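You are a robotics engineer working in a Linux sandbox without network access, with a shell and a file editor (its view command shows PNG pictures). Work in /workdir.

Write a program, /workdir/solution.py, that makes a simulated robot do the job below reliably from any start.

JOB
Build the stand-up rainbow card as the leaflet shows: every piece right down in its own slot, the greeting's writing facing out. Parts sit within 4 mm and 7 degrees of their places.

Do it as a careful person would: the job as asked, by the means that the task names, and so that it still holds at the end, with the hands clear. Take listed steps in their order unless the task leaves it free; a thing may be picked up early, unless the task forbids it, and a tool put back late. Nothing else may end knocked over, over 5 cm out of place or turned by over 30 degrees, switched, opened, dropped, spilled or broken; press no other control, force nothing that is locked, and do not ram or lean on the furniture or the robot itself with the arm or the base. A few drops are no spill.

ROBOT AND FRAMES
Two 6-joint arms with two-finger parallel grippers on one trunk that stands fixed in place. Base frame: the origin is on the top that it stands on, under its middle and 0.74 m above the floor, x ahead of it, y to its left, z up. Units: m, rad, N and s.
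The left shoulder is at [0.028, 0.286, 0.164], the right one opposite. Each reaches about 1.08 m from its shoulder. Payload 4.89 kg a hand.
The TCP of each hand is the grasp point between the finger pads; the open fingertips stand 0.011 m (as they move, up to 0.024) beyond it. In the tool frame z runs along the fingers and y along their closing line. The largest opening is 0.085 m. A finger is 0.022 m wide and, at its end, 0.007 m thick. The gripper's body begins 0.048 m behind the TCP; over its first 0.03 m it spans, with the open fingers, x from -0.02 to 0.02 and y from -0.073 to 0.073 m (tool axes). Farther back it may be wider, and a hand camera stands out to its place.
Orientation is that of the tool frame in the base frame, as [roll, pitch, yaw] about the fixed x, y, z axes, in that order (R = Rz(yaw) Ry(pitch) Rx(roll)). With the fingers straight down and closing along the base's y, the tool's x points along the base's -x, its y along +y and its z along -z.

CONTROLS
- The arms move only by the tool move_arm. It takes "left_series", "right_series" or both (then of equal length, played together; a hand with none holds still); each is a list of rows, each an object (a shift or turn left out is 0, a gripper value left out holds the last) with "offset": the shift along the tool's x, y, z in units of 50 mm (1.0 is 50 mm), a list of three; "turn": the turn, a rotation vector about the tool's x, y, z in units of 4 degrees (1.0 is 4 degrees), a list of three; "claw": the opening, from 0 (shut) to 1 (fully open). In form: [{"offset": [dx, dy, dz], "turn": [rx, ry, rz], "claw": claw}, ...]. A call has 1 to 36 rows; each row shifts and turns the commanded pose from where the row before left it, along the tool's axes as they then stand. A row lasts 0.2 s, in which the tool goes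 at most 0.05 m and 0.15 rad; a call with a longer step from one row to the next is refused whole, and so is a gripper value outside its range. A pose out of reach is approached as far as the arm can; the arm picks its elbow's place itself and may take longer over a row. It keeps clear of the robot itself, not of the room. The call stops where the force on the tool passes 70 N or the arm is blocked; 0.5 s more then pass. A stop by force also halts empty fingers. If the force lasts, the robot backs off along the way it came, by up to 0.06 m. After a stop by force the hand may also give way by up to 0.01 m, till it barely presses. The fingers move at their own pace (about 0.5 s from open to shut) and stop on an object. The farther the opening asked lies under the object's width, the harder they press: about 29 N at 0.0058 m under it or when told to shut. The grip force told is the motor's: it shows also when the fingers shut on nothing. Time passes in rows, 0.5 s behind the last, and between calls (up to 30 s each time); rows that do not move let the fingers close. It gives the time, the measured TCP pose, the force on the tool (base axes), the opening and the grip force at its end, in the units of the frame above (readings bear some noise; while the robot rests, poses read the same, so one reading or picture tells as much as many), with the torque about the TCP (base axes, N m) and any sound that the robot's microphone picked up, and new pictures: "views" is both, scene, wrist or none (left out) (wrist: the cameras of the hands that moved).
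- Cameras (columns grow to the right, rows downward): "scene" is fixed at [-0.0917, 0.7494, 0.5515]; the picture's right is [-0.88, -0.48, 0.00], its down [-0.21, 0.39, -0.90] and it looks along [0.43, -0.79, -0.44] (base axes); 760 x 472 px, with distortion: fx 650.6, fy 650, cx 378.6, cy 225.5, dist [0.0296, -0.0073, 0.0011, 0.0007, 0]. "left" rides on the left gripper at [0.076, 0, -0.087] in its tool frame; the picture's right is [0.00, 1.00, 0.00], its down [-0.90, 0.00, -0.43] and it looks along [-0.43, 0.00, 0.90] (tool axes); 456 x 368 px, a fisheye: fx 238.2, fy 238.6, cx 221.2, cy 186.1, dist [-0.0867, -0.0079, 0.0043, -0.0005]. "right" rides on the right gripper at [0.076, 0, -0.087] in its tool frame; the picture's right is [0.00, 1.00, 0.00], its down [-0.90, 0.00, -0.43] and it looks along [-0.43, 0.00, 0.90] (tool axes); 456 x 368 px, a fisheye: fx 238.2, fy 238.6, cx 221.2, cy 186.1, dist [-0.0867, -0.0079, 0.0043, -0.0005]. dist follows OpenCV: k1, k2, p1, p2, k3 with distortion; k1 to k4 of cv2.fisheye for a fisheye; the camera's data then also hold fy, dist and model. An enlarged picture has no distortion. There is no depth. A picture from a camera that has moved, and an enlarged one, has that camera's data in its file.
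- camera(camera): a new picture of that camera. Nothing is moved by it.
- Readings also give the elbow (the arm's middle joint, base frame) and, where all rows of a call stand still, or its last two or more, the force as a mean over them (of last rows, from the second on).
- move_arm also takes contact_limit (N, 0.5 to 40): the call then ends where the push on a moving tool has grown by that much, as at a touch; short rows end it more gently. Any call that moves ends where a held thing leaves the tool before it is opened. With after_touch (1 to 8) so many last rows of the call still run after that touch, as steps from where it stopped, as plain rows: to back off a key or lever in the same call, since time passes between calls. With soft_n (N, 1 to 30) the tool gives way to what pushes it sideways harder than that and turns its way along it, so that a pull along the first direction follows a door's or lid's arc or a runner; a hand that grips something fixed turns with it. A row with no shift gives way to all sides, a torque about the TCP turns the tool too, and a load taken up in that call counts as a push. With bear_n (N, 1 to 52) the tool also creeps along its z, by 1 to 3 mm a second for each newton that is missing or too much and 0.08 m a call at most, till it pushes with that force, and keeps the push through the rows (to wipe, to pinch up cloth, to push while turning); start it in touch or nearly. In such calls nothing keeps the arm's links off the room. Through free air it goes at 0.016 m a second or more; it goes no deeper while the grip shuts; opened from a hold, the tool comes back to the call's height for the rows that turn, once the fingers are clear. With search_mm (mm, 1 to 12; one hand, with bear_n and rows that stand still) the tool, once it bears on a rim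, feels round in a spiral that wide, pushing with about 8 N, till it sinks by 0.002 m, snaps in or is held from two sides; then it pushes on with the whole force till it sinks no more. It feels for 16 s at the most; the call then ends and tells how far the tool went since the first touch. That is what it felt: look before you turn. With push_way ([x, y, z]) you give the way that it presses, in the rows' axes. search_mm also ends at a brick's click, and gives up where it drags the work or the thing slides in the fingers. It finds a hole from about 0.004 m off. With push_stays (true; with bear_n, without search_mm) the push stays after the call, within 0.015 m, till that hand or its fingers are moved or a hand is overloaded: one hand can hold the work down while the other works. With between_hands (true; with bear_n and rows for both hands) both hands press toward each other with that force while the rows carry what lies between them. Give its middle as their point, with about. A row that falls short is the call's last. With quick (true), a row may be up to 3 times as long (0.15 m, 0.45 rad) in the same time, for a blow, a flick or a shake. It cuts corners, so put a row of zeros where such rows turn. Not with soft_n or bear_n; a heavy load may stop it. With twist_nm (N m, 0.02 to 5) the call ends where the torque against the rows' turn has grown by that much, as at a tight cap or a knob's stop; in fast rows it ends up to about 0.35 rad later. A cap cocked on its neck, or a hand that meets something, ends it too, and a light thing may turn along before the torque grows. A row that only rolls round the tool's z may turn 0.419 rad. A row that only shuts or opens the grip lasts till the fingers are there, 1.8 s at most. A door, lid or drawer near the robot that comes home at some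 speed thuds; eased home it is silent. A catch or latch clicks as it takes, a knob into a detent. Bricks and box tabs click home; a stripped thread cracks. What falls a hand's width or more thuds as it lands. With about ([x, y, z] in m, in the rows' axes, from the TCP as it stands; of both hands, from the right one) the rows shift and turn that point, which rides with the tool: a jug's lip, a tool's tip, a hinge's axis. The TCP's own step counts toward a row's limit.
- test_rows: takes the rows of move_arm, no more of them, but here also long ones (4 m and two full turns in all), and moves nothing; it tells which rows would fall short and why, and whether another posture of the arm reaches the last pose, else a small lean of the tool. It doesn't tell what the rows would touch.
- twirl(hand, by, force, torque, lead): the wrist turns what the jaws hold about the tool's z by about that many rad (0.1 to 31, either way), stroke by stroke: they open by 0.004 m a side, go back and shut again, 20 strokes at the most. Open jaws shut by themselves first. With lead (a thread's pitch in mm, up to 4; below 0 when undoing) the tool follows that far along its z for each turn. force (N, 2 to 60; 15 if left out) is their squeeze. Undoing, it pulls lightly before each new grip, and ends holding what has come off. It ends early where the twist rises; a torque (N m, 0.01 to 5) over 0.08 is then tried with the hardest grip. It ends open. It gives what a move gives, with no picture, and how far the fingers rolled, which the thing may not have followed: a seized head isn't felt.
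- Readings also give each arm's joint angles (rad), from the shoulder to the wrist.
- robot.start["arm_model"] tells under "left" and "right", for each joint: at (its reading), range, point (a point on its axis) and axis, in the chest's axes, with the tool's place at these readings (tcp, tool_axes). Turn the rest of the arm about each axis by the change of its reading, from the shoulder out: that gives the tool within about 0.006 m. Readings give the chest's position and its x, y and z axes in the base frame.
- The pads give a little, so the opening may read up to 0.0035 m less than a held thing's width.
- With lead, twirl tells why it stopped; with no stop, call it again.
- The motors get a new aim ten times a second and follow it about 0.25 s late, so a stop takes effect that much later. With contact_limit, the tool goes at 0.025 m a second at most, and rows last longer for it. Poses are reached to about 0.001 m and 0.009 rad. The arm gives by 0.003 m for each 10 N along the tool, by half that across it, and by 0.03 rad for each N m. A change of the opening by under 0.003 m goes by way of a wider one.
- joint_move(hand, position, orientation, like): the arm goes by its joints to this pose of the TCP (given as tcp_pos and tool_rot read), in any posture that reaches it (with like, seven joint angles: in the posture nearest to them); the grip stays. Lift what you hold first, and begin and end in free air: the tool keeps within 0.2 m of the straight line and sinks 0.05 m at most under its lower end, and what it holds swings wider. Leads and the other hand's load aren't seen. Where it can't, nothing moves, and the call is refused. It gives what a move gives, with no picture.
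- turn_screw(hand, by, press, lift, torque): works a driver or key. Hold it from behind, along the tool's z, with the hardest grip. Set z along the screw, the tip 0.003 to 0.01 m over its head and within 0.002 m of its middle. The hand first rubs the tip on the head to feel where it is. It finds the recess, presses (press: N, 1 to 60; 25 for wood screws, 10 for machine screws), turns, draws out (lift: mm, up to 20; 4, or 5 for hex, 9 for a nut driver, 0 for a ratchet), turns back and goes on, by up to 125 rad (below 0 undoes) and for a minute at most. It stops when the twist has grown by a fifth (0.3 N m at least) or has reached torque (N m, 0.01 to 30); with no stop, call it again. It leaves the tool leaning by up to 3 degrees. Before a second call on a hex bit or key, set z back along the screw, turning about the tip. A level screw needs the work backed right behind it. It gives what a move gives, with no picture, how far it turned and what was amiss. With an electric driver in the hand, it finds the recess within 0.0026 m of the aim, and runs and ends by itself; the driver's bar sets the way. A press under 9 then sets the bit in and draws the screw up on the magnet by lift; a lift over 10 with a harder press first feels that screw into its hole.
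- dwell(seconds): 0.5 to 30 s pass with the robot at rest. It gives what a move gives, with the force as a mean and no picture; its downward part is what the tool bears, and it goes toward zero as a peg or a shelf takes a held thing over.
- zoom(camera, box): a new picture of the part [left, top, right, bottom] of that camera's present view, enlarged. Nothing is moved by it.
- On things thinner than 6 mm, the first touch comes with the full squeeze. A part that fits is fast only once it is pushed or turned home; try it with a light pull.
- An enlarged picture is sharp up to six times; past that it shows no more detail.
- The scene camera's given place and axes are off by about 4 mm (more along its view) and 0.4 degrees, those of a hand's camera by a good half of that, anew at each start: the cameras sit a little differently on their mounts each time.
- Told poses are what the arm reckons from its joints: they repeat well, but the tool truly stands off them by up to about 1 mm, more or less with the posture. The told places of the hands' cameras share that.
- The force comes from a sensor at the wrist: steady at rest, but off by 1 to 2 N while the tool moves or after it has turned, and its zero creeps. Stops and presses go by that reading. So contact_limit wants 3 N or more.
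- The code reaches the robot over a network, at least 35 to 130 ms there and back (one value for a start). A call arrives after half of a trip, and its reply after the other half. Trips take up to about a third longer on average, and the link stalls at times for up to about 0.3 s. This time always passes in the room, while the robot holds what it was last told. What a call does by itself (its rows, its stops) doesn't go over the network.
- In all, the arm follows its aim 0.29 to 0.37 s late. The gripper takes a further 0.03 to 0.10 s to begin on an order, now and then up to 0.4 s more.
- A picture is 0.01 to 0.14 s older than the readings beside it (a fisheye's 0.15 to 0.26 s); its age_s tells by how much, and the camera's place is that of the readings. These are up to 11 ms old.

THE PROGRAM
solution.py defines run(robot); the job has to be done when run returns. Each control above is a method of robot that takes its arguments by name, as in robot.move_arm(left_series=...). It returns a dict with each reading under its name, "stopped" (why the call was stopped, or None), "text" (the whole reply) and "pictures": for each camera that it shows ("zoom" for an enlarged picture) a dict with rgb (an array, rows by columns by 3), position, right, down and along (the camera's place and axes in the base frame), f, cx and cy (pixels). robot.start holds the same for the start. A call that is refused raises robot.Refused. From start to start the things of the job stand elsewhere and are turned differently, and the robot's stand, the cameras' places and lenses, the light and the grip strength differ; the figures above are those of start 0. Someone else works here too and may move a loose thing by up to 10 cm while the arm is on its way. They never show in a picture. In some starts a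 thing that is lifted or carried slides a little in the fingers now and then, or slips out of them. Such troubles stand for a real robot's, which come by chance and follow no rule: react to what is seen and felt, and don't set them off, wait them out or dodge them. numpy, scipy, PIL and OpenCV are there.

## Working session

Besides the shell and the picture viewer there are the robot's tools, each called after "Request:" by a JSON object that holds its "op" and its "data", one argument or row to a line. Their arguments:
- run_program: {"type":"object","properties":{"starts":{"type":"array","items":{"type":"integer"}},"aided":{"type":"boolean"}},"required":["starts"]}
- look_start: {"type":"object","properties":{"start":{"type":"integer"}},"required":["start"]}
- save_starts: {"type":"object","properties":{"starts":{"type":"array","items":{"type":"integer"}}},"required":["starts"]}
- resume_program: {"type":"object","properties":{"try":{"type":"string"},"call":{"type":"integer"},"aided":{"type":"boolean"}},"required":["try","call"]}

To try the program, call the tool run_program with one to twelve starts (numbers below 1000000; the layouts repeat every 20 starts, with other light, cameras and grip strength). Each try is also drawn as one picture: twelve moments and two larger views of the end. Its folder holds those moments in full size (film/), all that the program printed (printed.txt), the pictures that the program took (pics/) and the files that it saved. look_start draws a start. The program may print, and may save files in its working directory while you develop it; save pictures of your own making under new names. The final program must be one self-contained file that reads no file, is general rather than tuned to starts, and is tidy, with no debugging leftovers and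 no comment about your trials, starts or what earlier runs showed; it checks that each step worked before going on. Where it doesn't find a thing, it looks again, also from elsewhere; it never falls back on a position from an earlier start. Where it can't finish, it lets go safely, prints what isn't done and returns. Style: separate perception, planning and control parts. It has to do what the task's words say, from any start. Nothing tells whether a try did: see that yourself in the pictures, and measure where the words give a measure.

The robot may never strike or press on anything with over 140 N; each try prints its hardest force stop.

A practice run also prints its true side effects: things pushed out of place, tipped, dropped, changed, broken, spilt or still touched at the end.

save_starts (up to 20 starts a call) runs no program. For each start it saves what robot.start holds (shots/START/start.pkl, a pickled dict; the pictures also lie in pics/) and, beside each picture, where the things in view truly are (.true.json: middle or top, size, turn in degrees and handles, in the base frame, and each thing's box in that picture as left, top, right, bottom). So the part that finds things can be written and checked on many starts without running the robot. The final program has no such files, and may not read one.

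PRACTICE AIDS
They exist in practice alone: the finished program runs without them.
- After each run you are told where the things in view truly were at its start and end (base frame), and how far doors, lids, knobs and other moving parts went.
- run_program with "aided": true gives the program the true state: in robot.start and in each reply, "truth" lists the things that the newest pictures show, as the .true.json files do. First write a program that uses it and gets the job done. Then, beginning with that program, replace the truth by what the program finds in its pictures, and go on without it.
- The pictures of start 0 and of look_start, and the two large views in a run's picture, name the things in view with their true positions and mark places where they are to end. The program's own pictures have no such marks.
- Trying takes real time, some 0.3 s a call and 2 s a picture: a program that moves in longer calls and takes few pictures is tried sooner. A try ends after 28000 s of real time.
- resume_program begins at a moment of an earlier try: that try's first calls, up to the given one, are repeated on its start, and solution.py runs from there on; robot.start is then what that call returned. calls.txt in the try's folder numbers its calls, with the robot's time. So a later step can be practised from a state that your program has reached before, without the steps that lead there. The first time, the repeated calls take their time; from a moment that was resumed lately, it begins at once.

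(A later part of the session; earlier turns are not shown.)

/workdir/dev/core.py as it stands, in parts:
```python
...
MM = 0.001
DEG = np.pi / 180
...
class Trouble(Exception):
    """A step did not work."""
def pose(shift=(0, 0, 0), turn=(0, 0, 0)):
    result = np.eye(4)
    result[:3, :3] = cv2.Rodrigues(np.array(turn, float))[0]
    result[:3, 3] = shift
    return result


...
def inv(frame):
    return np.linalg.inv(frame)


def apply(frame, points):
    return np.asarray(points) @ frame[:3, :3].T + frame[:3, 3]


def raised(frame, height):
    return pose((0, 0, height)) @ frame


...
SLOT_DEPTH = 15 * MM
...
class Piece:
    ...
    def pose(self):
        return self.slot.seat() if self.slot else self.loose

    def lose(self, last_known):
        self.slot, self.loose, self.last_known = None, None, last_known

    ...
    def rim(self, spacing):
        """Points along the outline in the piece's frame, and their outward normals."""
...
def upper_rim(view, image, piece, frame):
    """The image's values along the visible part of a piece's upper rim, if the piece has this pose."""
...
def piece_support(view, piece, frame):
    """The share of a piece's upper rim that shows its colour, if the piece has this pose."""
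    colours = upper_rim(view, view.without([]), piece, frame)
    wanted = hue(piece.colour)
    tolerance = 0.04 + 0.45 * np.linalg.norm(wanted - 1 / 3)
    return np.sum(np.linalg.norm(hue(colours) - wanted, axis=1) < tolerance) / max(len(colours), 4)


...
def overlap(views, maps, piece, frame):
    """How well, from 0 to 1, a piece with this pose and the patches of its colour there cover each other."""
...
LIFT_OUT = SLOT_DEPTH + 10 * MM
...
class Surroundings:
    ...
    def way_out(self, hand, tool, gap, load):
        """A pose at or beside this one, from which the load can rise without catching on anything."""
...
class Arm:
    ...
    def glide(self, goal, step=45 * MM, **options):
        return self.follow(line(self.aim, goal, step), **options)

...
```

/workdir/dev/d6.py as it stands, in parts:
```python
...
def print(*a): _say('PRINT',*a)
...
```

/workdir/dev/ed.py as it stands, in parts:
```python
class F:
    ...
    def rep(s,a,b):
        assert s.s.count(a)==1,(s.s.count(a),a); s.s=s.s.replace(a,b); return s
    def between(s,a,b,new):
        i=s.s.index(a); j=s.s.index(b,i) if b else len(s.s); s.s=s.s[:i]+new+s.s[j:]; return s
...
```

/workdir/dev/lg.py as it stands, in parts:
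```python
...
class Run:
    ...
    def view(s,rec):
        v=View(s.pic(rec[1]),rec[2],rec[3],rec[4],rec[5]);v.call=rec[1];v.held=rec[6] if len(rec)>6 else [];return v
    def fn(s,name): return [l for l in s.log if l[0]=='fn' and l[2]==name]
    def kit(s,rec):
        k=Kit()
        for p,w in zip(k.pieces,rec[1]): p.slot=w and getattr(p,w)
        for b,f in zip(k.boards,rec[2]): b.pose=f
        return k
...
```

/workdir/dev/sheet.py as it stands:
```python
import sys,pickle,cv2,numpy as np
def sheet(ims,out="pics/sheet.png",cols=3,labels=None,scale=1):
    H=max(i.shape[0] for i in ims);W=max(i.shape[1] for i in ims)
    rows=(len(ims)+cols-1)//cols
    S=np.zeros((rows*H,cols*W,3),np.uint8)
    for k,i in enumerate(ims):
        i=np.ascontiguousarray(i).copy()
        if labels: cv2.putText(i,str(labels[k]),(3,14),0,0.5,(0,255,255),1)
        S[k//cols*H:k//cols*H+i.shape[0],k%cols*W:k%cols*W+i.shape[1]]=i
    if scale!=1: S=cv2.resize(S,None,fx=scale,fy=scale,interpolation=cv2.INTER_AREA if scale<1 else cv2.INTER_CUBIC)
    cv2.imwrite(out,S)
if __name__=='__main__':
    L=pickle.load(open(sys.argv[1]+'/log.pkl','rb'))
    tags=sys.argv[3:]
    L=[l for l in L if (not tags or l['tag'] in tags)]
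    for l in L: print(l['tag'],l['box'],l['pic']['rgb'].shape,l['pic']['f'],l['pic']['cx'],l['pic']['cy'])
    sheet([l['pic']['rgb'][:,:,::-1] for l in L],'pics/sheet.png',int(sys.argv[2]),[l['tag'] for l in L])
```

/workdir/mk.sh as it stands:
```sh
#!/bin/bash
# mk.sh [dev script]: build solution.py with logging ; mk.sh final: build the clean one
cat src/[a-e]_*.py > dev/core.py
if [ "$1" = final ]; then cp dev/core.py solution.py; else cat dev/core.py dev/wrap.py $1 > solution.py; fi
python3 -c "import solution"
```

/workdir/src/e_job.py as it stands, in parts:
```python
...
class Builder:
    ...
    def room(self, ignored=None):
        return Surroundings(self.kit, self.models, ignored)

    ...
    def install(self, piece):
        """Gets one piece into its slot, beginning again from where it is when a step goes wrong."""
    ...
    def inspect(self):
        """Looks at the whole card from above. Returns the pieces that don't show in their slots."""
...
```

Request:
{"op": "run_program", "data": {
  "starts": [203,209,216,217,2321,3322,4323,23,39,55],
  "aided": true
}}

```text
start 203: the program ran to its end; ended at 1797 s after 970 calls; force stops 0; side effects: none; picture: runs/031_start203/film.png
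truly, at the start (base frame, m): slotted card base middle [0.195, 0.027, 0.01], turned 72.0 degrees; greeting banner middle [0.206, -0.204, 0.024], turned -93.0 degrees; paper cloud middle [0.261, -0.16, 0.03], turned -93.0 degrees; paper cloud middle [0.256, -0.253, 0.03], turned -93.0 degrees; purple rainbow arch middle [0.188, 0.335, 0.034], turned -95.0 degrees; blue rainbow arch middle [0.222, 0.332, 0.04], turned -95.0 degrees; green rainbow arch middle [0.256, 0.329, 0.046], turned -95.0 degrees; yellow rainbow arch middle [0.29, 0.326, 0.052], turned -95.0 degrees; orange rainbow arch middle [0.324, 0.323, 0.058], turned -95.0 degrees; red rainbow arch middle [0.358, 0.32, 0.064], turned -95.0 degrees; pink paper balloon middle [0.317, -0.167, 0.071], turned -93.0 degrees; teal paper balloon middle [0.311, -0.251, 0.083], turned -93.0 degrees; purple paper balloon middle [0.371, -0.253, 0.086], turned -93.0 degrees; paper sun middle [0.376, -0.173, 0.083], turned -93.0 degrees; sky panel middle [0.39, 0.317, 0.09], turned -95.0 degrees; rainbow card leaflet middle [0.54, 0.074, 0.133], turned -89.0 degrees
truly, at the end (base frame, m): slotted card base middle [0.197, 0.026, 0.01], turned 73.0 degrees; greeting banner middle [0.257, 0.008, 0.024], turned 73.0 degrees; paper cloud middle [0.223, -0.055, 0.03], turned 73.0 degrees; paper cloud middle [0.264, 0.077, 0.03], turned 73.0 degrees; purple rainbow arch middle [0.23, 0.016, 0.034], turned 73.0 degrees; blue rainbow arch middle [0.218, 0.02, 0.04], turned 73.0 degrees; green rainbow arch middle [0.205, 0.024, 0.046], turned 73.0 degrees; yellow rainbow arch middle [0.193, 0.027, 0.052], turned 73.0 degrees; orange rainbow arch middle [0.18, 0.031, 0.058], turned 73.0 degrees; red rainbow arch middle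 [0.167, 0.035, 0.064], turned 73.0 degrees; pink paper balloon middle [0.178, 0.119, 0.071], turned 73.0 degrees; teal paper balloon middle [0.17, 0.087, 0.083], turned 73.0 degrees; purple paper balloon middle [0.153, 0.031, 0.086], turned 73.0 degrees; paper sun middle [0.134, -0.026, 0.083], turned 73.0 degrees; sky panel middle [0.14, 0.044, 0.09], turned 73.0 degrees; wide drying rack middle [0.29, 0.326, 0.01], turned -95.0 degrees
truly, parts that move: door lever turns from 0 (shut) to 40 (open) degrees: -0 at the start, -0 to -0 on the way, -0 at the end
The left cloud: it slipped out of the fingers.
The purple balloon: it has fallen and is not seen.
The purple balloon: the fingers did not close on it.
The purple balloon: it has fallen and is not seen.
The purple balloon: it has fallen and is not seen.
The purple balloon: it has fallen and is not seen.
The purple balloon: it has fallen and is not seen.
The purple balloon: it has fallen and is not seen.
Stopped: the purple balloon could not be put in. Not done: purple balloon, teal balloon.

start 209: the program ran to its end; ended at 1533 s after 869 calls; force stops 0; side effects: none; picture: runs/031_start209/film.png
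truly, at the start (base frame, m): slotted card base middle [0.372, -0.032, 0.01], turned 95.0 degrees; greeting banner middle [0.269, -0.258, 0.024], turned -86.0 degrees; paper cloud middle [0.319, -0.208, 0.03], turned -86.0 degrees; paper cloud middle [0.324, -0.302, 0.03], turned -86.0 degrees; purple rainbow arch middle [0.238, 0.217, 0.034], turned -82.0 degrees; blue rainbow arch middle [0.272, 0.222, 0.04], turned -82.0 degrees; green rainbow arch middle [0.306, 0.226, 0.046], turned -82.0 degrees; yellow rainbow arch middle [0.339, 0.231, 0.052], turned -82.0 degrees; orange rainbow arch middle [0.373, 0.236, 0.058], turned -82.0 degrees; red rainbow arch middle [0.407, 0.241, 0.064], turned -82.0 degrees; pink paper balloon middle [0.375, -0.21, 0.071], turned -86.0 degrees; teal paper balloon middle [0.379, -0.294, 0.083], turned -86.0 degrees; purple paper balloon middle [0.439, -0.288, 0.086], turned -86.0 degrees; paper sun middle [0.434, -0.208, 0.083], turned -86.0 degrees; sky panel middle [0.439, 0.246, 0.09], turned -82.0 degrees; rainbow card leaflet middle [0.607, -0.015, 0.133], turned -89.0 degrees
truly, at the end (base frame, m): slotted card base middle [0.253, -0.222, 0.029], turned 130.0 degrees; greeting banner middle [0.302, -0.182, 0.043], turned 130.0 degrees; paper cloud middle [0.335, -0.244, 0.049], turned 130.0 degrees; paper cloud middle [0.246, -0.138, 0.049], turned 130.0 degrees; purple rainbow arch middle [0.28, -0.2, 0.053], turned 130.0 degrees; blue rainbow arch middle [0.271, -0.208, 0.059], turned 130.0 degrees; green rainbow arch middle [0.26, -0.217, 0.065], turned 130.0 degrees; yellow rainbow arch middle [0.251, -0.225, 0.071], turned 130.0 degrees; orange rainbow arch middle [0.241, -0.233, 0.077], turned 130.0 degrees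; red rainbow arch middle [0.231, -0.241, 0.083], turned 130.0 degrees; pink paper balloon middle [0.166, -0.187, 0.089], turned 130.0 degrees; teal paper balloon middle [0.188, -0.212, 0.101], turned 130.0 degrees; purple paper balloon middle [0.225, -0.256, 0.105], turned 130.0 degrees; paper sun middle [0.262, -0.303, 0.102], turned 130.0 degrees; sky panel middle [0.209, -0.26, 0.109], turned 130.0 degrees; narrow drying rack middle [0.355, -0.253, 0.01], turned -86.0 degrees
The pink balloon: it has fallen and is not seen.
The pink balloon: no hand can press it down.
The pink balloon: it could not be passed to the other hand.
The pink balloon: it has fallen and is not seen.
The pink balloon: it has fallen and is not seen.
The pink balloon: it has fallen and is not seen.
The pink balloon: it has fallen and is not seen.
Stopped: the pink balloon could not be put in. Not done: pink balloon.

start 216: the program ran to its end; ended at 716 s after 410 calls; force stops 0; side effects: none; picture: runs/031_start216/film.png
truly, at the start (base frame, m): slotted card base middle [0.311, -0.032, 0.01], turned 4.0 degrees; greeting banner middle [0.266, -0.262, 0.024], turned -87.0 degrees; paper cloud middle [0.316, -0.213, 0.03], turned -87.0 degrees; paper cloud middle [0.32, -0.307, 0.03], turned -87.0 degrees; purple rainbow arch middle [0.238, 0.238, 0.034], turned -88.0 degrees; blue rainbow arch middle [0.272, 0.239, 0.04], turned -88.0 degrees; green rainbow arch middle [0.306, 0.24, 0.046], turned -88.0 degrees; yellow rainbow arch middle [0.34, 0.241, 0.052], turned -88.0 degrees; orange rainbow arch middle [0.374, 0.242, 0.058], turned -88.0 degrees; red rainbow arch middle [0.408, 0.243, 0.064], turned -88.0 degrees; pink paper balloon middle [0.373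, -0.215, 0.071], turned -87.0 degrees; teal paper balloon middle [0.375, -0.299, 0.083], turned -87.0 degrees; purple paper balloon middle [0.435, -0.294, 0.086], turned -87.0 degrees; paper sun middle [0.431, -0.214, 0.083], turned -87.0 degrees; sky panel middle [0.441, 0.244, 0.09], turned -88.0 degrees; rainbow card leaflet middle [0.602, 0.074, 0.133], turned -87.0 degrees
truly, at the end (base frame, m): slotted card base middle [0.311, -0.033, 0.01], turned 4.0 degrees; greeting banner middle [0.315, -0.096, 0.024], turned 4.0 degrees; paper cloud middle [0.245, -0.086, 0.03], turned 4.0 degrees; paper cloud middle [0.383, -0.077, 0.03], turned 4.0 degrees; purple rainbow arch middle [0.314, -0.068, 0.034], turned 4.0 degrees; blue rainbow arch middle [0.312, -0.055, 0.04], turned 4.0 degrees; green rainbow arch middle [0.312, -0.042, 0.046], turned 4.0 degrees; yellow rainbow arch middle [0.31, -0.029, 0.052], turned 4.0 degrees; orange rainbow arch middle [0.31, -0.017, 0.058], turned 4.0 degrees; red rainbow arch middle [0.309, -0.002, 0.064], turned 4.0 degrees; pink paper balloon middle [0.391, 0.018, 0.071], turned 4.0 degrees; teal paper balloon middle [0.358, 0.017, 0.083], turned 4.0 degrees; purple paper balloon middle [0.3, 0.011, 0.086], turned 3.0 degrees; paper sun middle [0.241, 0.008, 0.083], turned 4.0 degrees; sky panel middle [0.307, 0.025, 0.09], turned 4.0 degrees; narrow drying rack middle [0.352, -0.258, 0.01], turned -87.0 degrees
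The card is built.

start 217: the program ran to its end; ended at 1744 s after 963 calls; force stops 0; side effects: none; picture: runs/031_start217/film.png
truly, at the start (base frame, m): slotted card base middle [0.204, -0.004, 0.01], turned 81.0 degrees; greeting banner middle [0.26, -0.252, 0.024], turned -90.0 degrees; paper cloud middle [0.312, -0.205, 0.03], turned -90.0 degrees; paper cloud middle [0.312, -0.299, 0.03], turned -90.0 degrees; purple rainbow arch middle [0.238, 0.263, 0.034], turned -87.0 degrees; blue rainbow arch middle [0.272, 0.265, 0.04], turned -87.0 degrees; green rainbow arch middle [0.306, 0.267, 0.046], turned -87.0 degrees; yellow rainbow arch middle [0.34, 0.269, 0.052], turned -87.0 degrees; orange rainbow arch middle [0.374, 0.27, 0.058], turned -87.0 degrees; red rainbow arch middle [0.408, 0.272, 0.064], turned -87.0 degrees; pink paper balloon middle [0.368, -0.21, 0.071], turned -90.0 degrees; teal paper balloon middle [0.367, -0.294, 0.083], turned -90.0 degrees; purple paper balloon middle [0.427, -0.292, 0.086], turned -90.0 degrees; paper sun middle [0.427, -0.212, 0.083], turned -90.0 degrees; sky panel middle [0.44, 0.274, 0.09], turned -87.0 degrees; rainbow card leaflet middle [0.589, -0.055, 0.133], turned -86.0 degrees
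truly, at the end (base frame, m): slotted card base middle [0.207, -0.004, 0.01], turned 81.0 degrees; greeting banner middle [0.269, -0.014, 0.024], turned 81.0 degrees; paper cloud middle [0.244, -0.08, 0.03], turned 81.0 degrees; paper cloud middle [0.266, 0.057, 0.03], turned 81.0 degrees; purple rainbow arch middle [0.241, -0.01, 0.034], turned 81.0 degrees; blue rainbow arch middle [0.228, -0.007, 0.04], turned 81.0 degrees; green rainbow arch middle [0.216, -0.006, 0.046], turned 81.0 degrees; yellow rainbow arch middle [0.203, -0.003, 0.052], turned 81.0 degrees; orange rainbow arch middle [0.191, -0.002, 0.058], turned 81.0 degrees; red rainbow arch middle [0.176, 0.0, 0.064], turned 81.0 degrees; pink paper balloon middle [0.175, 0.085, 0.071], turned 81.0 degrees; teal paper balloon middle [0.171, 0.051, 0.083], turned 81.0 degrees; purple paper balloon middle [0.16, -0.005, 0.086], turned 81.0 degrees; paper sun middle [0.153, -0.065, 0.083], turned 81.0 degrees; sky panel middle [0.145, 0.005, 0.09], turned 81.0 degrees; wide drying rack middle [0.34, 0.269, 0.01], turned -87.0 degrees
The sun: it has fallen and is not seen.
The sun: it has fallen and is not seen.
The sun: it has fallen and is not seen.
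The sun: it has fallen and is not seen.
The sun: it has fallen and is not seen.
The sun: it has fallen and is not seen.
The sun: it has fallen and is not seen.
Stopped: the sun could not be put in. Not done: sun, teal balloon.

start 2321: the program ran to its end; ended at 930 s after 522 calls; force stops 0; side effects: none; picture: runs/031_start2321/film.png
truly, at the start (base frame, m): slotted card base middle [0.308, 0.114, 0.01], turned 80.0 degrees; greeting banner middle [0.21, -0.144, 0.024], turned -91.0 degrees; paper cloud middle [0.263, -0.098, 0.03], turned -91.0 degrees; paper cloud middle [0.261, -0.192, 0.03], turned -91.0 degrees; purple rainbow arch middle [0.193, 0.387, 0.034], turned -80.0 degrees; blue rainbow arch middle [0.226, 0.393, 0.04], turned -80.0 degrees; green rainbow arch middle [0.26, 0.398, 0.046], turned -80.0 degrees; yellow rainbow arch middle [0.293, 0.404, 0.052], turned -80.0 degrees; orange rainbow arch middle [0.327, 0.41, 0.058], turned -80.0 degrees; red rainbow arch middle [0.36, 0.416, 0.064], turned -80.0 degrees; pink paper balloon middle [0.319, -0.104, 0.071], turned -91.0 degrees; teal paper balloon middle [0.316, -0.188, 0.083], turned -91.0 degrees; purple paper balloon middle [0.376, -0.187, 0.086], turned -91.0 degrees; paper sun middle [0.378, -0.107, 0.083], turned -91.0 degrees; sky panel middle [0.393, 0.421, 0.09], turned -80.0 degrees; rainbow card leaflet middle [0.546, 0.123, 0.133], turned -89.0 degrees
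truly, at the end (base frame, m): slotted card base middle [0.309, 0.112, 0.01], turned 80.0 degrees; greeting banner middle [0.371, 0.101, 0.024], turned 80.0 degrees; paper cloud middle [0.345, 0.036, 0.03], turned 80.0 degrees; paper cloud middle [0.369, 0.172, 0.03], turned 80.0 degrees; purple rainbow arch middle [0.343, 0.106, 0.034], turned 80.0 degrees; blue rainbow arch middle [0.331, 0.108, 0.04], turned 80.0 degrees; green rainbow arch middle [0.318, 0.111, 0.046], turned 80.0 degrees; yellow rainbow arch middle [0.305, 0.113, 0.052], turned 80.0 degrees; orange rainbow arch middle [0.292, 0.114, 0.058], turned 80.0 degrees; red rainbow arch middle [0.278, 0.117, 0.064], turned 80.0 degrees; pink paper balloon middle [0.28, 0.201, 0.071], turned 80.0 degrees; teal paper balloon middle [0.273, 0.168, 0.083], turned 80.0 degrees; purple paper balloon middle [0.263, 0.111, 0.086], turned 80.0 degrees; paper sun middle [0.253, 0.052, 0.083], turned 81.0 degrees; sky panel middle [0.25, 0.122, 0.09], turned 80.0 degrees; rainbow card leaflet middle [0.546, 0.123, 0.133], turned -89.0 degrees
The red arch: it was not felt to be right down.
The pink balloon: no hand can press it down.
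The pink balloon: no hand can press it down.
The pink balloon: no hand can press it down.
The pink balloon: no hand can press it down.
The pink balloon: no hand can press it down.
The pink balloon: no hand can press it down.
The pink balloon: no hand can press it down.
Stopped: the pink balloon could not be put in. Not done: pink balloon.

start 3322: the program ran to its end; ended at 811 s after 461 calls; force stops 0; side effects: none; picture: runs/031_start3322/film.png
truly, at the start (base frame, m): slotted card base middle [0.212, 0.085, 0.01], turned 4.0 degrees; greeting banner middle [0.263, -0.202, 0.024], turned -91.0 degrees; paper cloud middle [0.316, -0.156, 0.03], turned -91.0 degrees; paper cloud middle [0.315, -0.25, 0.03], turned -91.0 degrees; purple rainbow arch middle [0.238, 0.31, 0.034], turned -90.0 degrees; blue rainbow arch middle [0.272, 0.31, 0.04], turned -90.0 degrees; green rainbow arch middle [0.306, 0.31, 0.046], turned -90.0 degrees; yellow rainbow arch middle [0.34, 0.31, 0.052], turned -90.0 degrees; orange rainbow arch middle [0.374, 0.31, 0.058], turned -90.0 degrees; red rainbow arch middle [0.408, 0.31, 0.064], turned -90.0 degrees; pink paper balloon middle [0.372, -0.161, 0.071], turned -91.0 degrees; teal paper balloon middle [0.37, -0.245, 0.083], turned -91.0 degrees; purple paper balloon middle [0.43, -0.244, 0.086], turned -91.0 degrees; paper sun middle [0.431, -0.164, 0.083], turned -91.0 degrees; sky panel middle [0.441, 0.31, 0.09], turned -90.0 degrees; wide drying rack middle [0.34, 0.31, 0.01], turned -90.0 degrees
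truly, at the end (base frame, m): slotted card base middle [0.214, 0.082, 0.01], turned 3.0 degrees; greeting banner middle [0.218, 0.019, 0.024], turned 3.0 degrees; paper cloud middle [0.147, 0.029, 0.03], turned 3.0 degrees; paper cloud middle [0.286, 0.037, 0.03], turned 3.0 degrees; purple rainbow arch middle [0.216, 0.047, 0.034], turned 3.0 degrees; blue rainbow arch middle [0.215, 0.06, 0.04], turned 3.0 degrees; green rainbow arch middle [0.214, 0.073, 0.046], turned 3.0 degrees; yellow rainbow arch middle [0.213, 0.086, 0.052], turned 3.0 degrees; orange rainbow arch middle [0.213, 0.1, 0.058], turned 3.0 degrees; red rainbow arch middle [0.212, 0.113, 0.064], turned 3.0 degrees; pink paper balloon middle [0.294, 0.132, 0.071], turned 4.0 degrees; teal paper balloon middle [0.261, 0.13, 0.083], turned 3.0 degrees; purple paper balloon middle [0.203, 0.127, 0.086], turned 3.0 degrees; paper sun middle [0.143, 0.123, 0.083], turned 3.0 degrees; sky panel middle [0.211, 0.14, 0.09], turned 3.0 degrees; wide drying rack middle [0.34, 0.31, 0.01], turned -90.0 degrees
The greeting banner: it slipped out of the fingers.
The card is built.

start 4323: the program ran to its end; ended at 1009 s after 539 calls; force stops 0; side effects: none; picture: runs/031_start4323/film.png
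truly, at the start (base frame, m): slotted card base middle [0.195, 0.027, 0.01], turned 72.0 degrees; greeting banner middle [0.206, -0.204, 0.024], turned -93.0 degrees; paper cloud middle [0.261, -0.16, 0.03], turned -93.0 degrees; paper cloud middle [0.256, -0.253, 0.03], turned -93.0 degrees; purple rainbow arch middle [0.188, 0.335, 0.034], turned -95.0 degrees; blue rainbow arch middle [0.222, 0.332, 0.04], turned -95.0 degrees; green rainbow arch middle [0.256, 0.329, 0.046], turned -95.0 degrees; yellow rainbow arch middle [0.29, 0.326, 0.052], turned -95.0 degrees; orange rainbow arch middle [0.324, 0.323, 0.058], turned -95.0 degrees; red rainbow arch middle [0.358, 0.32, 0.064], turned -95.0 degrees; pink paper balloon middle [0.317, -0.167, 0.071], turned -93.0 degrees; teal paper balloon middle [0.311, -0.251, 0.083], turned -93.0 degrees; purple paper balloon middle [0.371, -0.253, 0.086], turned -93.0 degrees; paper sun middle [0.376, -0.173, 0.083], turned -93.0 degrees; sky panel middle [0.39, 0.317, 0.09], turned -95.0 degrees; rainbow card leaflet middle [0.54, 0.074, 0.133], turned -89.0 degrees
truly, at the end (base frame, m): slotted card base middle [0.194, 0.028, 0.01], turned 72.0 degrees; greeting banner middle [0.254, 0.009, 0.024], turned 72.0 degrees; paper cloud middle [0.22, -0.052, 0.03], turned 72.0 degrees; paper cloud middle [0.262, 0.079, 0.03], turned 72.0 degrees; purple rainbow arch middle [0.228, 0.018, 0.034], turned 72.0 degrees; blue rainbow arch middle [0.215, 0.022, 0.04], turned 72.0 degrees; green rainbow arch middle [0.203, 0.026, 0.046], turned 72.0 degrees; yellow rainbow arch middle [0.191, 0.029, 0.052], turned 72.0 degrees; orange rainbow arch middle [0.178, 0.034, 0.058], turned 72.0 degrees; red rainbow arch middle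 [0.166, 0.037, 0.064], turned 72.0 degrees; pink paper balloon middle [0.176, 0.121, 0.071], turned 72.0 degrees; teal paper balloon middle [0.166, 0.089, 0.083], turned 72.0 degrees; purple paper balloon middle [0.148, 0.035, 0.086], turned 72.0 degrees; paper sun middle [0.13, -0.022, 0.083], turned 72.0 degrees; sky panel middle [0.137, 0.046, 0.09], turned 72.0 degrees; wide drying rack middle [0.29, 0.326, 0.01], turned -95.0 degrees
The purple arch: it slipped out of the fingers.
The card is built.

start 23: the program ran to its end; ended at 929 s after 489 calls; force stops 0; side effects: none; picture: runs/031_start23/film.png
truly, at the start (base frame, m): slotted card base middle [0.195, 0.027, 0.01], turned 72.0 degrees; greeting banner middle [0.206, -0.204, 0.024], turned -93.0 degrees; paper cloud middle [0.261, -0.16, 0.03], turned -93.0 degrees; paper cloud middle [0.256, -0.253, 0.03], turned -93.0 degrees; purple rainbow arch middle [0.188, 0.335, 0.034], turned -95.0 degrees; blue rainbow arch middle [0.222, 0.332, 0.04], turned -95.0 degrees; green rainbow arch middle [0.256, 0.329, 0.046], turned -95.0 degrees; yellow rainbow arch middle [0.29, 0.326, 0.052], turned -95.0 degrees; orange rainbow arch middle [0.324, 0.323, 0.058], turned -95.0 degrees; red rainbow arch middle [0.358, 0.32, 0.064], turned -95.0 degrees; pink paper balloon middle [0.317, -0.167, 0.071], turned -93.0 degrees; teal paper balloon middle [0.311, -0.251, 0.083], turned -93.0 degrees; purple paper balloon middle [0.371, -0.253, 0.086], turned -93.0 degrees; paper sun middle [0.376, -0.173, 0.083], turned -93.0 degrees; sky panel middle [0.39, 0.317, 0.09], turned -95.0 degrees; rainbow card leaflet middle [0.54, 0.074, 0.133], turned -89.0 degrees
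truly, at the end (base frame, m): slotted card base middle [0.198, 0.025, 0.01], turned 72.0 degrees; greeting banner middle [0.258, 0.006, 0.024], turned 72.0 degrees; paper cloud middle [0.224, -0.055, 0.03], turned 72.0 degrees; paper cloud middle [0.266, 0.076, 0.03], turned 72.0 degrees; purple rainbow arch middle [0.232, 0.014, 0.034], turned 72.0 degrees; blue rainbow arch middle [0.219, 0.018, 0.04], turned 72.0 degrees; green rainbow arch middle [0.207, 0.023, 0.046], turned 72.0 degrees; yellow rainbow arch middle [0.195, 0.026, 0.052], turned 72.0 degrees; orange rainbow arch middle [0.183, 0.03, 0.058], turned 72.0 degrees; red rainbow arch middle [0.169, 0.035, 0.064], turned 72.0 degrees; pink paper balloon middle [0.181, 0.118, 0.071], turned 72.0 degrees; teal paper balloon middle [0.171, 0.087, 0.083], turned 72.0 degrees; purple paper balloon middle [0.153, 0.032, 0.086], turned 72.0 degrees; paper sun middle [0.134, -0.025, 0.083], turned 72.0 degrees; sky panel middle [0.141, 0.044, 0.09], turned 72.0 degrees; wide drying rack middle [0.29, 0.326, 0.01], turned -95.0 degrees
The yellow arch: it slipped out of the fingers.
The card is built.

start 39: the program ran to its end; ended at 994 s after 546 calls; force stops 0; side effects: none; picture: runs/031_start39/film.png
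truly, at the start (base frame, m): slotted card base middle [0.314, 0.105, 0.01], turned 56.0 degrees; greeting banner middle [0.255, -0.145, 0.024], turned -91.0 degrees; paper cloud middle [0.307, -0.099, 0.03], turned -91.0 degrees; paper cloud middle [0.306, -0.192, 0.03], turned -91.0 degrees; purple rainbow arch middle [0.238, 0.36, 0.034], turned -90.0 degrees; blue rainbow arch middle [0.272, 0.36, 0.04], turned -90.0 degrees; green rainbow arch middle [0.306, 0.36, 0.046], turned -90.0 degrees; yellow rainbow arch middle [0.34, 0.36, 0.052], turned -90.0 degrees; orange rainbow arch middle [0.374, 0.36, 0.058], turned -90.0 degrees; red rainbow arch middle [0.408, 0.36, 0.064], turned -90.0 degrees; pink paper balloon middle [0.364, -0.104, 0.071], turned -91.0 degrees; teal paper balloon middle [0.361, -0.188, 0.083], turned -91.0 degrees; purple paper balloon middle [0.421, -0.187, 0.086], turned -91.0 degrees; paper sun middle [0.423, -0.107, 0.083], turned -91.0 degrees; sky panel middle [0.441, 0.36, 0.09], turned -90.0 degrees; rainbow card leaflet middle [0.579, 0.062, 0.133], turned -92.0 degrees
truly, at the end (base frame, m): slotted card base middle [0.286, 0.07, 0.01], turned 55.0 degrees; greeting banner middle [0.338, 0.034, 0.024], turned 55.0 degrees; paper cloud middle [0.287, -0.015, 0.03], turned 55.0 degrees; paper cloud middle [0.366, 0.098, 0.03], turned 55.0 degrees; purple rainbow arch middle [0.315, 0.05, 0.034], turned 55.0 degrees; blue rainbow arch middle [0.304, 0.058, 0.04], turned 55.0 degrees; green rainbow arch middle [0.293, 0.065, 0.046], turned 55.0 degrees; yellow rainbow arch middle [0.283, 0.073, 0.052], turned 55.0 degrees; orange rainbow arch middle [0.272, 0.08, 0.058], turned 55.0 degrees; red rainbow arch middle [0.409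, 0.36, 0.064], turned -90.0 degrees; pink paper balloon middle [0.297, 0.164, 0.071], turned 55.0 degrees; teal paper balloon middle [0.277, 0.138, 0.083], turned 55.0 degrees; purple paper balloon middle [0.246, 0.089, 0.086], turned 55.0 degrees; paper sun middle [0.212, 0.04, 0.083], turned 55.0 degrees; sky panel middle [0.239, 0.104, 0.09], turned 55.0 degrees; wide drying rack middle [0.34, 0.36, 0.01], turned -90.0 degrees
The red arch: no hand can press it down.
The red arch: no hand can press it down.
The red arch: no hand can press it down.
The red arch: no hand can press it down.
The red arch: no hand can press it down.
The red arch: no hand can press it down.
The red arch: it could not be passed to the other hand.
Stopped: the red arch could not be put in. Not done: red arch, purple balloon.

start 55: the program ran to its end; ended at 722 s after 430 calls; force stops 0; side effects: none; picture: runs/031_start55/film.png
truly, at the start (base frame, m): slotted card base middle [0.148, 0.212, 0.01], turned -136.0 degrees; greeting banner middle [0.255, -0.045, 0.024], turned -90.0 degrees; paper cloud middle [0.307, 0.002, 0.03], turned -90.0 degrees; paper cloud middle [0.307, -0.092, 0.03], turned -90.0 degrees; purple rainbow arch middle [0.238, 0.46, 0.034], turned -90.0 degrees; blue rainbow arch middle [0.272, 0.46, 0.04], turned -90.0 degrees; green rainbow arch middle [0.306, 0.46, 0.046], turned -90.0 degrees; yellow rainbow arch middle [0.34, 0.46, 0.052], turned -90.0 degrees; orange rainbow arch middle [0.374, 0.46, 0.058], turned -90.0 degrees; red rainbow arch middle [0.408, 0.46, 0.064], turned -90.0 degrees; pink paper balloon middle [0.364, -0.003, 0.071], turned -90.0 degrees; teal paper balloon middle [0.363, -0.087, 0.083], turned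 -90.0 degrees; purple paper balloon middle [0.422, -0.085, 0.086], turned -90.0 degrees; paper sun middle [0.422, -0.005, 0.083], turned -90.0 degrees; sky panel middle [0.441, 0.46, 0.09], turned -90.0 degrees; narrow drying rack middle [0.34, -0.045, 0.01], turned -90.0 degrees
truly, at the end (base frame, m): slotted card base middle [0.146, 0.216, 0.01], turned -135.0 degrees; greeting banner middle [0.101, 0.26, 0.024], turned -135.0 degrees; paper cloud middle [0.159, 0.3, 0.03], turned -135.0 degrees; paper cloud middle [0.062, 0.201, 0.03], turned -135.0 degrees; purple rainbow arch middle [0.121, 0.241, 0.034], turned -135.0 degrees; blue rainbow arch middle [0.13, 0.231, 0.04], turned -135.0 degrees; green rainbow arch middle [0.14, 0.222, 0.046], turned -135.0 degrees; yellow rainbow arch middle [0.149, 0.213, 0.052], turned -135.0 degrees; orange rainbow arch middle [0.157, 0.205, 0.058], turned -135.0 degrees; red rainbow arch middle [0.168, 0.194, 0.064], turned -135.0 degrees; pink paper balloon middle [0.12, 0.126, 0.071], turned -135.0 degrees; teal paper balloon middle [0.143, 0.149, 0.083], turned -135.0 degrees; purple paper balloon middle [0.184, 0.19, 0.086], turned -135.0 degrees; paper sun middle [0.226, 0.233, 0.083], turned -135.0 degrees; sky panel middle [0.188, 0.174, 0.09], turned -135.0 degrees; rainbow card leaflet middle [0.584, 0.191, 0.133], turned -88.0 degrees
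The orange arch: the hand does not get over it.
The card is built.
```

```bash
cd /workdir; for s in 209 39; do echo == $s; sed -n '/> inspect/,$p' runs/031_start$s/trace.txt | grep -v -E '   move|fit_board|colour_patches|TEST' | cut -c1-140 | head -50; done; grep -n -A12 '> pick  pink' runs/031_start209/trace.txt | tail -12 | cut -c1-150
```

```text
== 209
[407 724.0] > inspect 
[433 759.5]   inspect ->  cpu 0.8
[433 759.5] > find_fallen  pink balloon
[448 782.3]   overlap pink balloon -> 0.0633 cpu 0.0
[448 782.3]   locate_loose pink balloon -> None cpu 1.6
[463 807.8]   overlap pink balloon -> 0.0190 cpu 0.0
[463 807.8]   locate_loose pink balloon -> None cpu 1.5
[474 825.9]   overlap pink balloon -> 0.4510 cpu 0.0
[474 825.9]   locate_loose pink balloon -> None cpu 1.6
[491 855.8]   overlap pink balloon -> 0.0000 cpu 0.0
[491 855.8]   locate_loose pink balloon -> None cpu 1.6
[504 886.4]   overlap pink balloon -> 0.0000 cpu 0.0
[504 886.4]   locate_loose pink balloon -> None cpu 1.7
[504 886.4] ! find_fallen Trouble('it has fallen and is not seen')
[504 886.4] > find_fallen  pink balloon
[519 913.5]   overlap pink balloon -> 0.3293 cpu 0.0
[519 913.5]   locate_loose pink balloon -> None cpu 1.5
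[530 935.5]   overlap pink balloon -> 0.0210 cpu 0.0
[530 935.5]   locate_loose pink balloon -> None cpu 1.5
[545 957.9]   overlap pink balloon -> 0.8179 cpu 0.0
[545 957.9]   locate_loose pink balloon -> [  323.65    48.88     4.96   -30.15    26.52 -1576.91] cpu 1.4
[545 957.9] > press_again  pink balloon
[545 957.9] ! press_again Trouble('no hand can press it down')
[545 957.9] > find_fallen  pink balloon
[560 981.4]   overlap pink balloon -> 0.0570 cpu 0.0
[560 981.4]   locate_loose pink balloon -> None cpu 1.4
[571 1003.4]   overlap pink balloon -> 0.0234 cpu 0.0
[571 1003.4]   locate_loose pink balloon -> None cpu 1.6
[586 1025.7]   overlap pink balloon -> 0.6376 cpu 0.0
[586 1025.7]   locate_loose pink balloon -> [ 319.16   49.88    4.01   72.06   70.66 1265.09] cpu 1.4
[587 1025.7]   choose_grip pink balloon -> (Grip(left x18 side1.0 lean47 w3 z135 s0.0), False) cpu 0.3
[587 1025.7] > pick  pink balloon Grip(left x18 side1.0 lean47 w3 z135 s0.0)
[593 1040.2]   pick pink balloon -> left cpu 0.3
[593 1040.2] > hand_over  left
[593 1040.2]   hand_over -> False cpu 0.1
[593 1040.2] > place  left narrow rack
[593 1040.2] ! place Trouble('there is no free way')
[593 1040.2] > lay_down  left
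[598 1050.8] > find_fallen  pink balloon
[613 1075.1]   overlap pink balloon -> 0.0680 cpu 0.0
[613 1075.1]   locate_loose pink balloon -> None cpu 1.5
[624 1097.2]   overlap pink balloon -> 0.0000 cpu 0.0
[624 1097.2]   locate_loose pink balloon -> None cpu 1.8
[639 1126.0]   overlap pink balloon -> 0.0426 cpu 0.0
[639 1126.0]   locate_loose pink balloon -> None cpu 1.7
[648 1145.5]   overlap pink balloon -> 0.0388 cpu 0.0
[648 1145.5]   locate_loose pink balloon -> None cpu 1.6
[663 1170.8]   overlap pink balloon -> 0.0000 cpu 0.0
[663 1170.8]   locate_loose pink balloon -> None cpu 1.6
[663 1170.8] ! find_fallen Trouble('it has fallen and is not seen')
== 39
[402 735.2] > inspect 
[419 760.4]   locate_board card base -> None cpu 0.1
[428 773.4]   inspect ->  cpu 1.0
[428 773.4] > find_fallen  red arch
[443 797.0]   overlap red arch -> 0.7498 cpu 0.0
[443 797.0]   locate_loose red arch -> [289.63 119.38   2.7   -3.79  32.31 984.99] cpu 2.3
[443 797.0] > press_again  red arch
[443 797.0] ! press_again Trouble('no hand can press it down')
[443 797.0] > press_again  red arch
[443 797.0] ! press_again Trouble('no hand can press it down')
[443 797.0] > find_fallen  red arch
[458 821.3]   overlap red arch -> 0.7482 cpu 0.0
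[458 821.3]   locate_loose red arch -> [289.74 119.67   2.49   4.58  21.12 985.2 ] cpu 2.2
[458 821.3] > press_again  red arch
[458 821.3] ! press_again Trouble('no hand can press it down')
[458 821.3] > press_again  red arch
[458 821.3] ! press_again Trouble('no hand can press it down')
[458 821.3] > find_fallen  red arch
[473 845.5]   overlap red arch -> 0.7557 cpu 0.0
[473 845.5]   locate_loose red arch -> [289.47 119.57   2.43   7.36  18.43 984.01] cpu 2.2
[473 845.5] > press_again  red arch
[473 845.5] ! press_again Trouble('no hand can press it down')
[473 845.5] > press_again  red arch
[473 845.5] ! press_again Trouble('no hand can press it down')
[473 845.5] > find_fallen  red arch
[488 869.9]   overlap red arch -> 0.4494 cpu 0.0
[488 869.9]   locate_loose red arch -> None cpu 2.3
[497 889.3]   overlap red arch -> 0.7752 cpu 0.0
[497 889.3]   locate_loose red arch -> [290.59 121.45   6.62  74.7  -31.55 990.31] cpu 2.3
[498 889.3]   choose_grip red arch -> (Grip(left x-99 side-1.0 lean33 w3 z58 s0.0), False) cpu 0.7
[498 889.3] > pick  red arch Grip(left x-99 side-1.0 lean33 w3 z58 s0.0)
[505 909.9]   pick red arch -> left cpu 0.5
[505 909.9] > hand_over  left
[505 909.9]   hand_over -> False cpu 0.3
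[505 909.9] > place  left wide rack
[508 917.8]   edge_on [-0.    0.32  0.    1.9   0.   -0.11]
[513 928.2]   align -> True cpu 0.0
[515 931.8]   insert -> 0.0120 cpu 0.0
[520 941.9]   align -> True cpu 0.0
[523 946.6]   insert -> 0.0116 cpu 0.0
[525 949.3] > secure  left
[525 949.3] > measure_hold  left
[530 960.4]   fingers [-0.21 -0.   -0.    0.   -0.03 -0.  ]
[530 960.4]   face_on [-2.01  0.   -4.99  0.   81.02  0.  ] 0.9276729559748428
[530 960.4]   face_on [-2.   -0.   -4.99  0.   81.03  0.  ] 0.9276729559748428
[530 960.4]   face_on [-49.48   0.    91.41  -0.   786.43  -0.  ] 0.36904761904761907
[530 960.4]   locate_held red arch -> [  -47.5      0.33   105.82     0.75 -2487.61     2.39] cpu 1.3
[530 960.4]   is_sure red arch -> True cpu 0.0
[530 960.4]   secure -> left cpu 1.4
[533 966.6]   edge_on [ 0.   -0.42 -0.   -2.01 -0.   -0.02]
713-[589 1032.1]    move l 18  [347.5  88.5 163. ] F [1.22, -0.89, -0.02] gap 0.0175 0.0 
714-[590 1034.4]    move l 8 4 [338.5  68.9 143.7] F [0.1, -0.2, 0.1] gap 0.0175 0.0 
715-[591 1036.4]    move l 7 4 [337.5  65.  140. ] F [0.19, 0.59, -0.22] gap 0.0175 0.0 
716-[592 1037.9]    move l 3  [337.6  65.  140. ] F [0.79, 0.35, 0.35] gap 0.0038 15.9 
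717-[593 1040.2]    move l 7 8 [344.2  72.2 164.2] F [0.0, 0.0, -4.7] gap 0.0035 15.5 
718-[593 1040.2]   pick pink balloon -> left cpu 0.3
719-[593 1040.2] > hand_over  left
720-[593 1040.2]   hand_over -> False cpu 0.1
721-[593 1040.2] > place  left narrow rack
722-[593 1040.2] ! place Trouble('there is no free way')
723-[593 1040.2] > lay_down  left
724-[595 1045.0]    move l 19  [ 112.2 -142.1  163.3] F [0.17, 0.61, -1.75] gap 0.0038 16.0 
```

```bash
cd /workdir && cat > dev/t_last2.py <<'E'
from lg import *
import re
def sw(v,p,n=4): return max(piece_support(v,p,p.pose@pose(turn=(a*.5*DEG,0,0))) for a in range(-n,n+1))
for d in sorted(glob.glob('runs/031_*')):
    r=Run(d[5:8]+':'+d.split('start')[1]);T=open(d+'/trace.txt').read()
    a=int(re.search(r'\[(\d+) [\d.]+\] > inspect',T)[1]);b=int(re.search(r'\[(\d+) [\d.]+\]   inspect ->',T)[1])
    A=[];A0=[]
    for m in {m[1]:m for m in r.fn('fit_board') if a<m[1]<b}.values():
        if m[1]+1 not in r.files or r.calls[m[1]+1][2]!='zoom': continue
        K=r.kit(m[3][3]);K.base.pose=m[5][0];rec=list(m[3][0]);rec[1]+=1;v=r.view(rec)
        A.append([sw(v,p) for p in K.pieces]);A0.append([sw(v,p,0) for p in K.pieces])
    print(d[5:],len(A),np.max(A0,axis=0)[7:],np.max(A,axis=0)[7:],np.min(A,axis=1))
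    tr=[t for e in r.log if e[0]=='call' and e[1]<=b for t in e[4].get('truth') or []]
    print('    tilt',list({t['name']:t['tilt'] for t in tr if 'tilt' in t}.values())[:15])
E
timeout 560 python3 dev/t_last2.py
```

```text
031_start203 6 [1.   1.   1.   0.   0.   0.95 1.  ] [1. 1. 1. 1. 1. 1. 1.] [0.84 0.   0.   0.   0.   0.  ]
    tilt [0, 0, 0, 0, 0, 0, 0, 1, 1, 0, 1, 1, 0, 0, 0]
031_start209 6 [1. 1. 1. 1. 1. 0. 1.] [1. 1. 1. 1. 1. 1. 1.] [0.99 0.   0.   0.   0.   0.  ]
    tilt [0, 0, 0, 0, 0, 0, 0, 0, 1, 1, 0, 0, 0, 0, 0]
031_start216 1 [0.98 1.   0.97 1.   1.   1.   0.73] [1.   1.   0.97 1.   1.   1.   1.  ] [0.97]
    tilt [0, 0, 0, 0, 0, 0, 0, 1, 1, 0, 1, 0, 0, 1, 0]
031_start217 6 [0.79 1.   0.29 1.   0.   0.84 1.  ] [1. 1. 1. 1. 1. 1. 1.] [0.84 0.   0.75 1.   0.   0.  ]
    tilt [0, 0, 0, 0, 0, 0, 0, 1, 1, 0, 1, 1, 1, 1, 0]
031_start23 1 [0.71 0.87 0.91 1.   1.   0.84 1.  ] [1.   1.   0.97 1.   1.   1.   1.  ] [0.97]
    tilt [0, 0, 0, 0, 0, 0, 0, 1, 1, 0, 0, 0, 1, 0, 0]
031_start2321 6 [1.   1.   0.97 1.   1.   0.   1.  ] [1.   1.   0.97 1.   1.   1.   1.  ] [0.97 0.   0.   0.   0.   0.  ]
    tilt [0, 0, 0, 0, 0, 0, 0, 0, 1, 1, 0, 0, 0, 0, 0]
031_start3322 1 [1.   0.66 1.   1.   1.   0.83 0.91] [1. 1. 1. 1. 1. 1. 1.] [1.]
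    tilt [0, 0, 0, 0, 0, 0, 0, 1, 1, 0, 0, 0, 0, 1, 0]
031_start39 6 [1.   0.8  1.   0.17 1.   1.   1.  ] [1. 1. 1. 1. 1. 1. 1.] [1. 1. 1. 0. 1. 1.]
    tilt [0, 0, 0, 0, 0, 0, 0, 1, 1, 1, 0, 1, 0, 0, 0]
031_start4323 1 [1.   1.   0.85 1.   1.   1.   1.  ] [1.   1.   0.97 1.   1.   1.   1.  ] [0.97]
    tilt [0, 0, 0, 0, 0, 0, 1, 0, 0, 0, 0, 1, 1, 0, 0]
031_start55 1 [0.92 1.   1.   1.   1.   1.   1.  ] [1. 1. 1. 1. 1. 1. 1.] [1.]
    tilt [0, 0, 0, 0, 0, 0, 0, 1, 1, 0, 0, 0, 0, 0, 0]
```

```bash
cd /workdir/dev && python3 - <<'E'
from ed import F
with F('a') as f:
    f.rep('''            if np.abs(apply(inv(slot.seat()) @ frame, self.points) - self.points).max() < tolerance:''','''            errors = np.abs(apply(inv(slot.seat()) @ frame, self.points) - self.points).max(axis=1)
            if np.all(errors < tolerance + lean * self.points[:, 2]):''')
    f.rep("for slot, tolerance in ((self.home, 4 * MM), (self.goal, 8 * MM)):","for slot, tolerance, lean in ((self.home, 4 * MM, 0.0), (self.goal, 8 * MM, 5 * DEG)):")
    f.rep('''pose((self.x, self.y, -SLOT_DEPTH))
''','''pose((self.x, self.y, -SLOT_DEPTH))

    def swayed_seats(self):
        """The poses that such a piece may have, as it leans a little in the slot's play."""
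        return [self.seat() @ pose(turn=(angle, 0, 0)) for angle in np.linspace(-2, 2, 9) * DEG]
''')
with F('b') as f:
    f.between("    for seat in (piece.home.seat(), piece.goal.seat()):","    return frame if score > 0.5",'''    for slot in (piece.home, piece.goal):
        for seat in slot.swayed_seats():
            rims = [upper_rim(view, image, piece, seat) for view, image in zip(views, maps)]
            rim_shown = sum(len(rim) > 8 and rim.mean() > 0.7 for rim in rims) > 1
            if rim_shown and score < max(0.6, overlap(views, maps, piece, seat) + 0.15):
                return slot.seat()
''')
with F('e') as f:
    f.between("        clear = raised(arm.aim, LIFT_OUT + max(droop, 0))","            arm.glide(tool, step=2 * MM",'''        piece.lose(rest)
        if not arm.glide(raised(arm.aim, LIFT_OUT + max(droop, 0)), step=4 * MM, limit=8, rest=0):
''')
    f.rep('''            raise Trouble("it does not come free")
''','''            raise Trouble("it does not come free")
        if not slot:
            arm.glide(self.room().way_out(arm.hand, arm.aim, grip.width, arm.load), step=4 * MM, limit=4, rest=0)
''')
    f.rep('''        if piece.slot is piece.goal:
            piece.lose(piece.pose)
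        for attempt''','''        for attempt''')
    f.rep('''                unseen = [piece for piece in unseen if piece_support(view, piece, piece.pose) < 0.6]
''','''                unseen = [piece for piece in unseen
                          if all(piece_support(view, piece, seat) < 0.6 for seat in piece.goal.swayed_seats())]
''')
    f.between("            for _ in range(2):\n                while to_do:",'        except Trouble as trouble:\n            print(f"Stopped','''            while to_do:
                self.install(to_do[0])
                del to_do[0]
            to_do = self.inspect()
            if to_do:
                raise Trouble("not all pieces show in their slots")
''')
E
cd /workdir && ./mk.sh && sed -n '/    def pick/,/    def hand_over/p' src/e_job.py; grep -B14 -A3 '! press_down' runs/031_start55/trace.txt | cut -c1-170; grep -B12 -A1 '! press_down' runs/031_start2321/trace.txt | cut -c1-170
```

```text
    def pick(self, piece, grip):
        """Takes a piece and lifts it clear. Returns the arm that holds it."""
        arm, slot, rest = self.arms[grip.hand], piece.slot, piece.pose
        self.last_hand = grip.hand
        tool = (self.grasp_standing if slot else self.grasp_fallen)(arm, piece, grip)
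        error = twist(inv(grip.taking(piece.pose)) @ tool)
        arm.piece, arm.hold = piece, inv(grip.on_piece @ pose(error[:3] * (1, 0, 1), error[3:] * (0, 1, 0)))
        droop = apply(rest, piece.points)[:, 2].min() - apply(tool @ arm.hold, piece.points)[:, 2].min()
        piece.lose(rest)
        if not arm.glide(raised(arm.aim, LIFT_OUT + max(droop, 0)), step=4 * MM, limit=8, rest=0):
            arm.glide(tool, step=2 * MM, limit=12)
            arm.release(grip.span + 6 * MM)
            piece.slot = slot
            raise Trouble("it does not come free")
        if not slot:
            arm.glide(self.room().way_out(arm.hand, arm.aim, grip.width, arm.load), step=4 * MM, limit=4, rest=0)
        return arm

    def hand_over(self, giver):
[255 434.2]    move l 8 3.5 [221.3 260.1  79.9] F [0.85, 0.33, 0.02] gap 0.0027 35.9 
[256 436.6]    move l 8 3.5 [220.4 260.4  79.2] F [0.48, -0.37, -0.22] gap 0.0027 36.3 
[256 436.6]   align -> True cpu 0.0
[257 438.3]    move l 5 4 [220.5 260.5  76.6] F [-0.22, -0.27, 0.09] gap 0.0027 36.3 
[258 440.4]    move l 7 8 [220.2 260.3  71.7] F [0.14, -0.88, 0.88] gap 0.0027 35.7 
[259 442.4]    move l 6 6 [220.5 260.5  66. ] F [0.86, 0.57, 1.02] gap 0.0027 36.2 
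[259 442.4]   insert -> 0.0041 cpu 0.0
[259 442.4] > let_go  left card base 0.0041
[260 443.7]    move l 3  [220.6 260.4  66. ] F [0.36, 0.11, 0.17] gap 0.0067 0.4 
[261 446.8]    move l 12  [220.8 260.5 156.1] F [0.0, 0.57, -0.59] gap 0.0067 0.0 
[262 446.8]   fit_board card base -> ([  146.04   214.42    18.92    -0.84     0.22 -2357.53], 0.9495) cpu 0.1
[262 446.8]   fit_board card base -> ([  146.04   214.41    18.91    -0.74     0.11 -2357.49], 0.9540) cpu 0.1
[262 446.8] > press_down  left orange arch
[263 448.8]    move l 8  [174.2 216.8 155.5] F [0.3, 0.9, -0.6] gap 0.0 32.8  left hand out of reach, approached as far as the arm can: row 5 (row 5: the arm would meet t
[263 448.8] ! press_down Trouble('the hand does not get over it')
[263 448.8] ! let_go Trouble('the hand does not get over it')
[263 448.8] ! place Trouble('the hand does not get over it')
[263 448.8] > press_again  orange arch
[262 487.4]   insert -> 0.0012 cpu 0.0
[262 487.4] > let_go  left card base 0.0012
[263 488.7]    move l 3  [296.8 215.8  64.5] F [0.32, 0.24, 1.08] gap 0.0072 0.1 
[264 492.0]    move l 13  [296.4 215.8 165.5] F [0.04, 0.2, 0.04] gap 0.0072 0.0 
[265 492.0]   fit_board card base -> ([ 309.8   111.23   18.97   -0.1    -0.47 1401.96], 0.9956) cpu 0.1
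[265 492.0]   fit_board card base -> ([ 309.8   111.23   18.97   -0.09   -0.47 1401.96], 1.0000) cpu 0.1
[265 492.0] > press_down  left red arch
[266 494.5]    move l 8  [281.8 122.8 165.4] F [0.97, -0.29, -0.19] gap 0.0 24.5 
[267 496.8]    move l 10 6 [282.2 122.8 155.8] F [0.1, 1.0, 0.6] gap 0.0 22.9 stopped in row 9 (left hand): TOUCH
[268 498.2]    move l 4  [281.7 122.7 166.6] F [-0.44, 0.18, -0.27] gap 0.0 25.2 
[269 501.1]    move l 11 14 [282.6 123.5 154.7] F [-0.52, -0.64, 14.02] gap 0.0 24.9 stopped in row 11 (left hand): TOUCH
[270 502.6]    move l 4  [281.5 123.4 166.6] F [-0.36, -0.74, 0.01] gap 0.0 24.6 
[270 502.6] ! press_down Trouble('it was not felt to be right down')
[270 502.6] ! let_go Trouble('it was not felt to be right down')
```

```bash
cd /workdir && ./mk.sh final && rm -rf src_032 && cp -r src src_032 && awk 'length>120' solution.py; cat dev/measure.py
```

```text
import sys, numpy as np
G=[(0,-63,24),(-69,-49,30),(69,-49,30)]+[(0,-35+13*r,34+6*r) for r in range(6)]+[(83,45,71),(50,45,83),(-8,45,86),(-68,45,83),(0,60,90)]
for l in sys.stdin:
    if not l.strip(): continue
    k,*rows=l.split(';')
    a=np.array([[float(v) for v in r.split()] for r in rows]); b=a[0]; t=np.radians(b[3]); R=np.array([[np.cos(t),-np.sin(t)],[np.sin(t),np.cos(t)]])
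    g=np.array(G,float); e=np.c_[(a[1:,:2]-b[:2])@R-g[:,:2],a[1:,2]-g[:,2]]
    print(k,'worst mm %.1f'%np.linalg.norm(e,axis=1).max(),'dz',abs(e[:,2]).max(),'deg',abs(a[1:,3]-b[3]).max())
```

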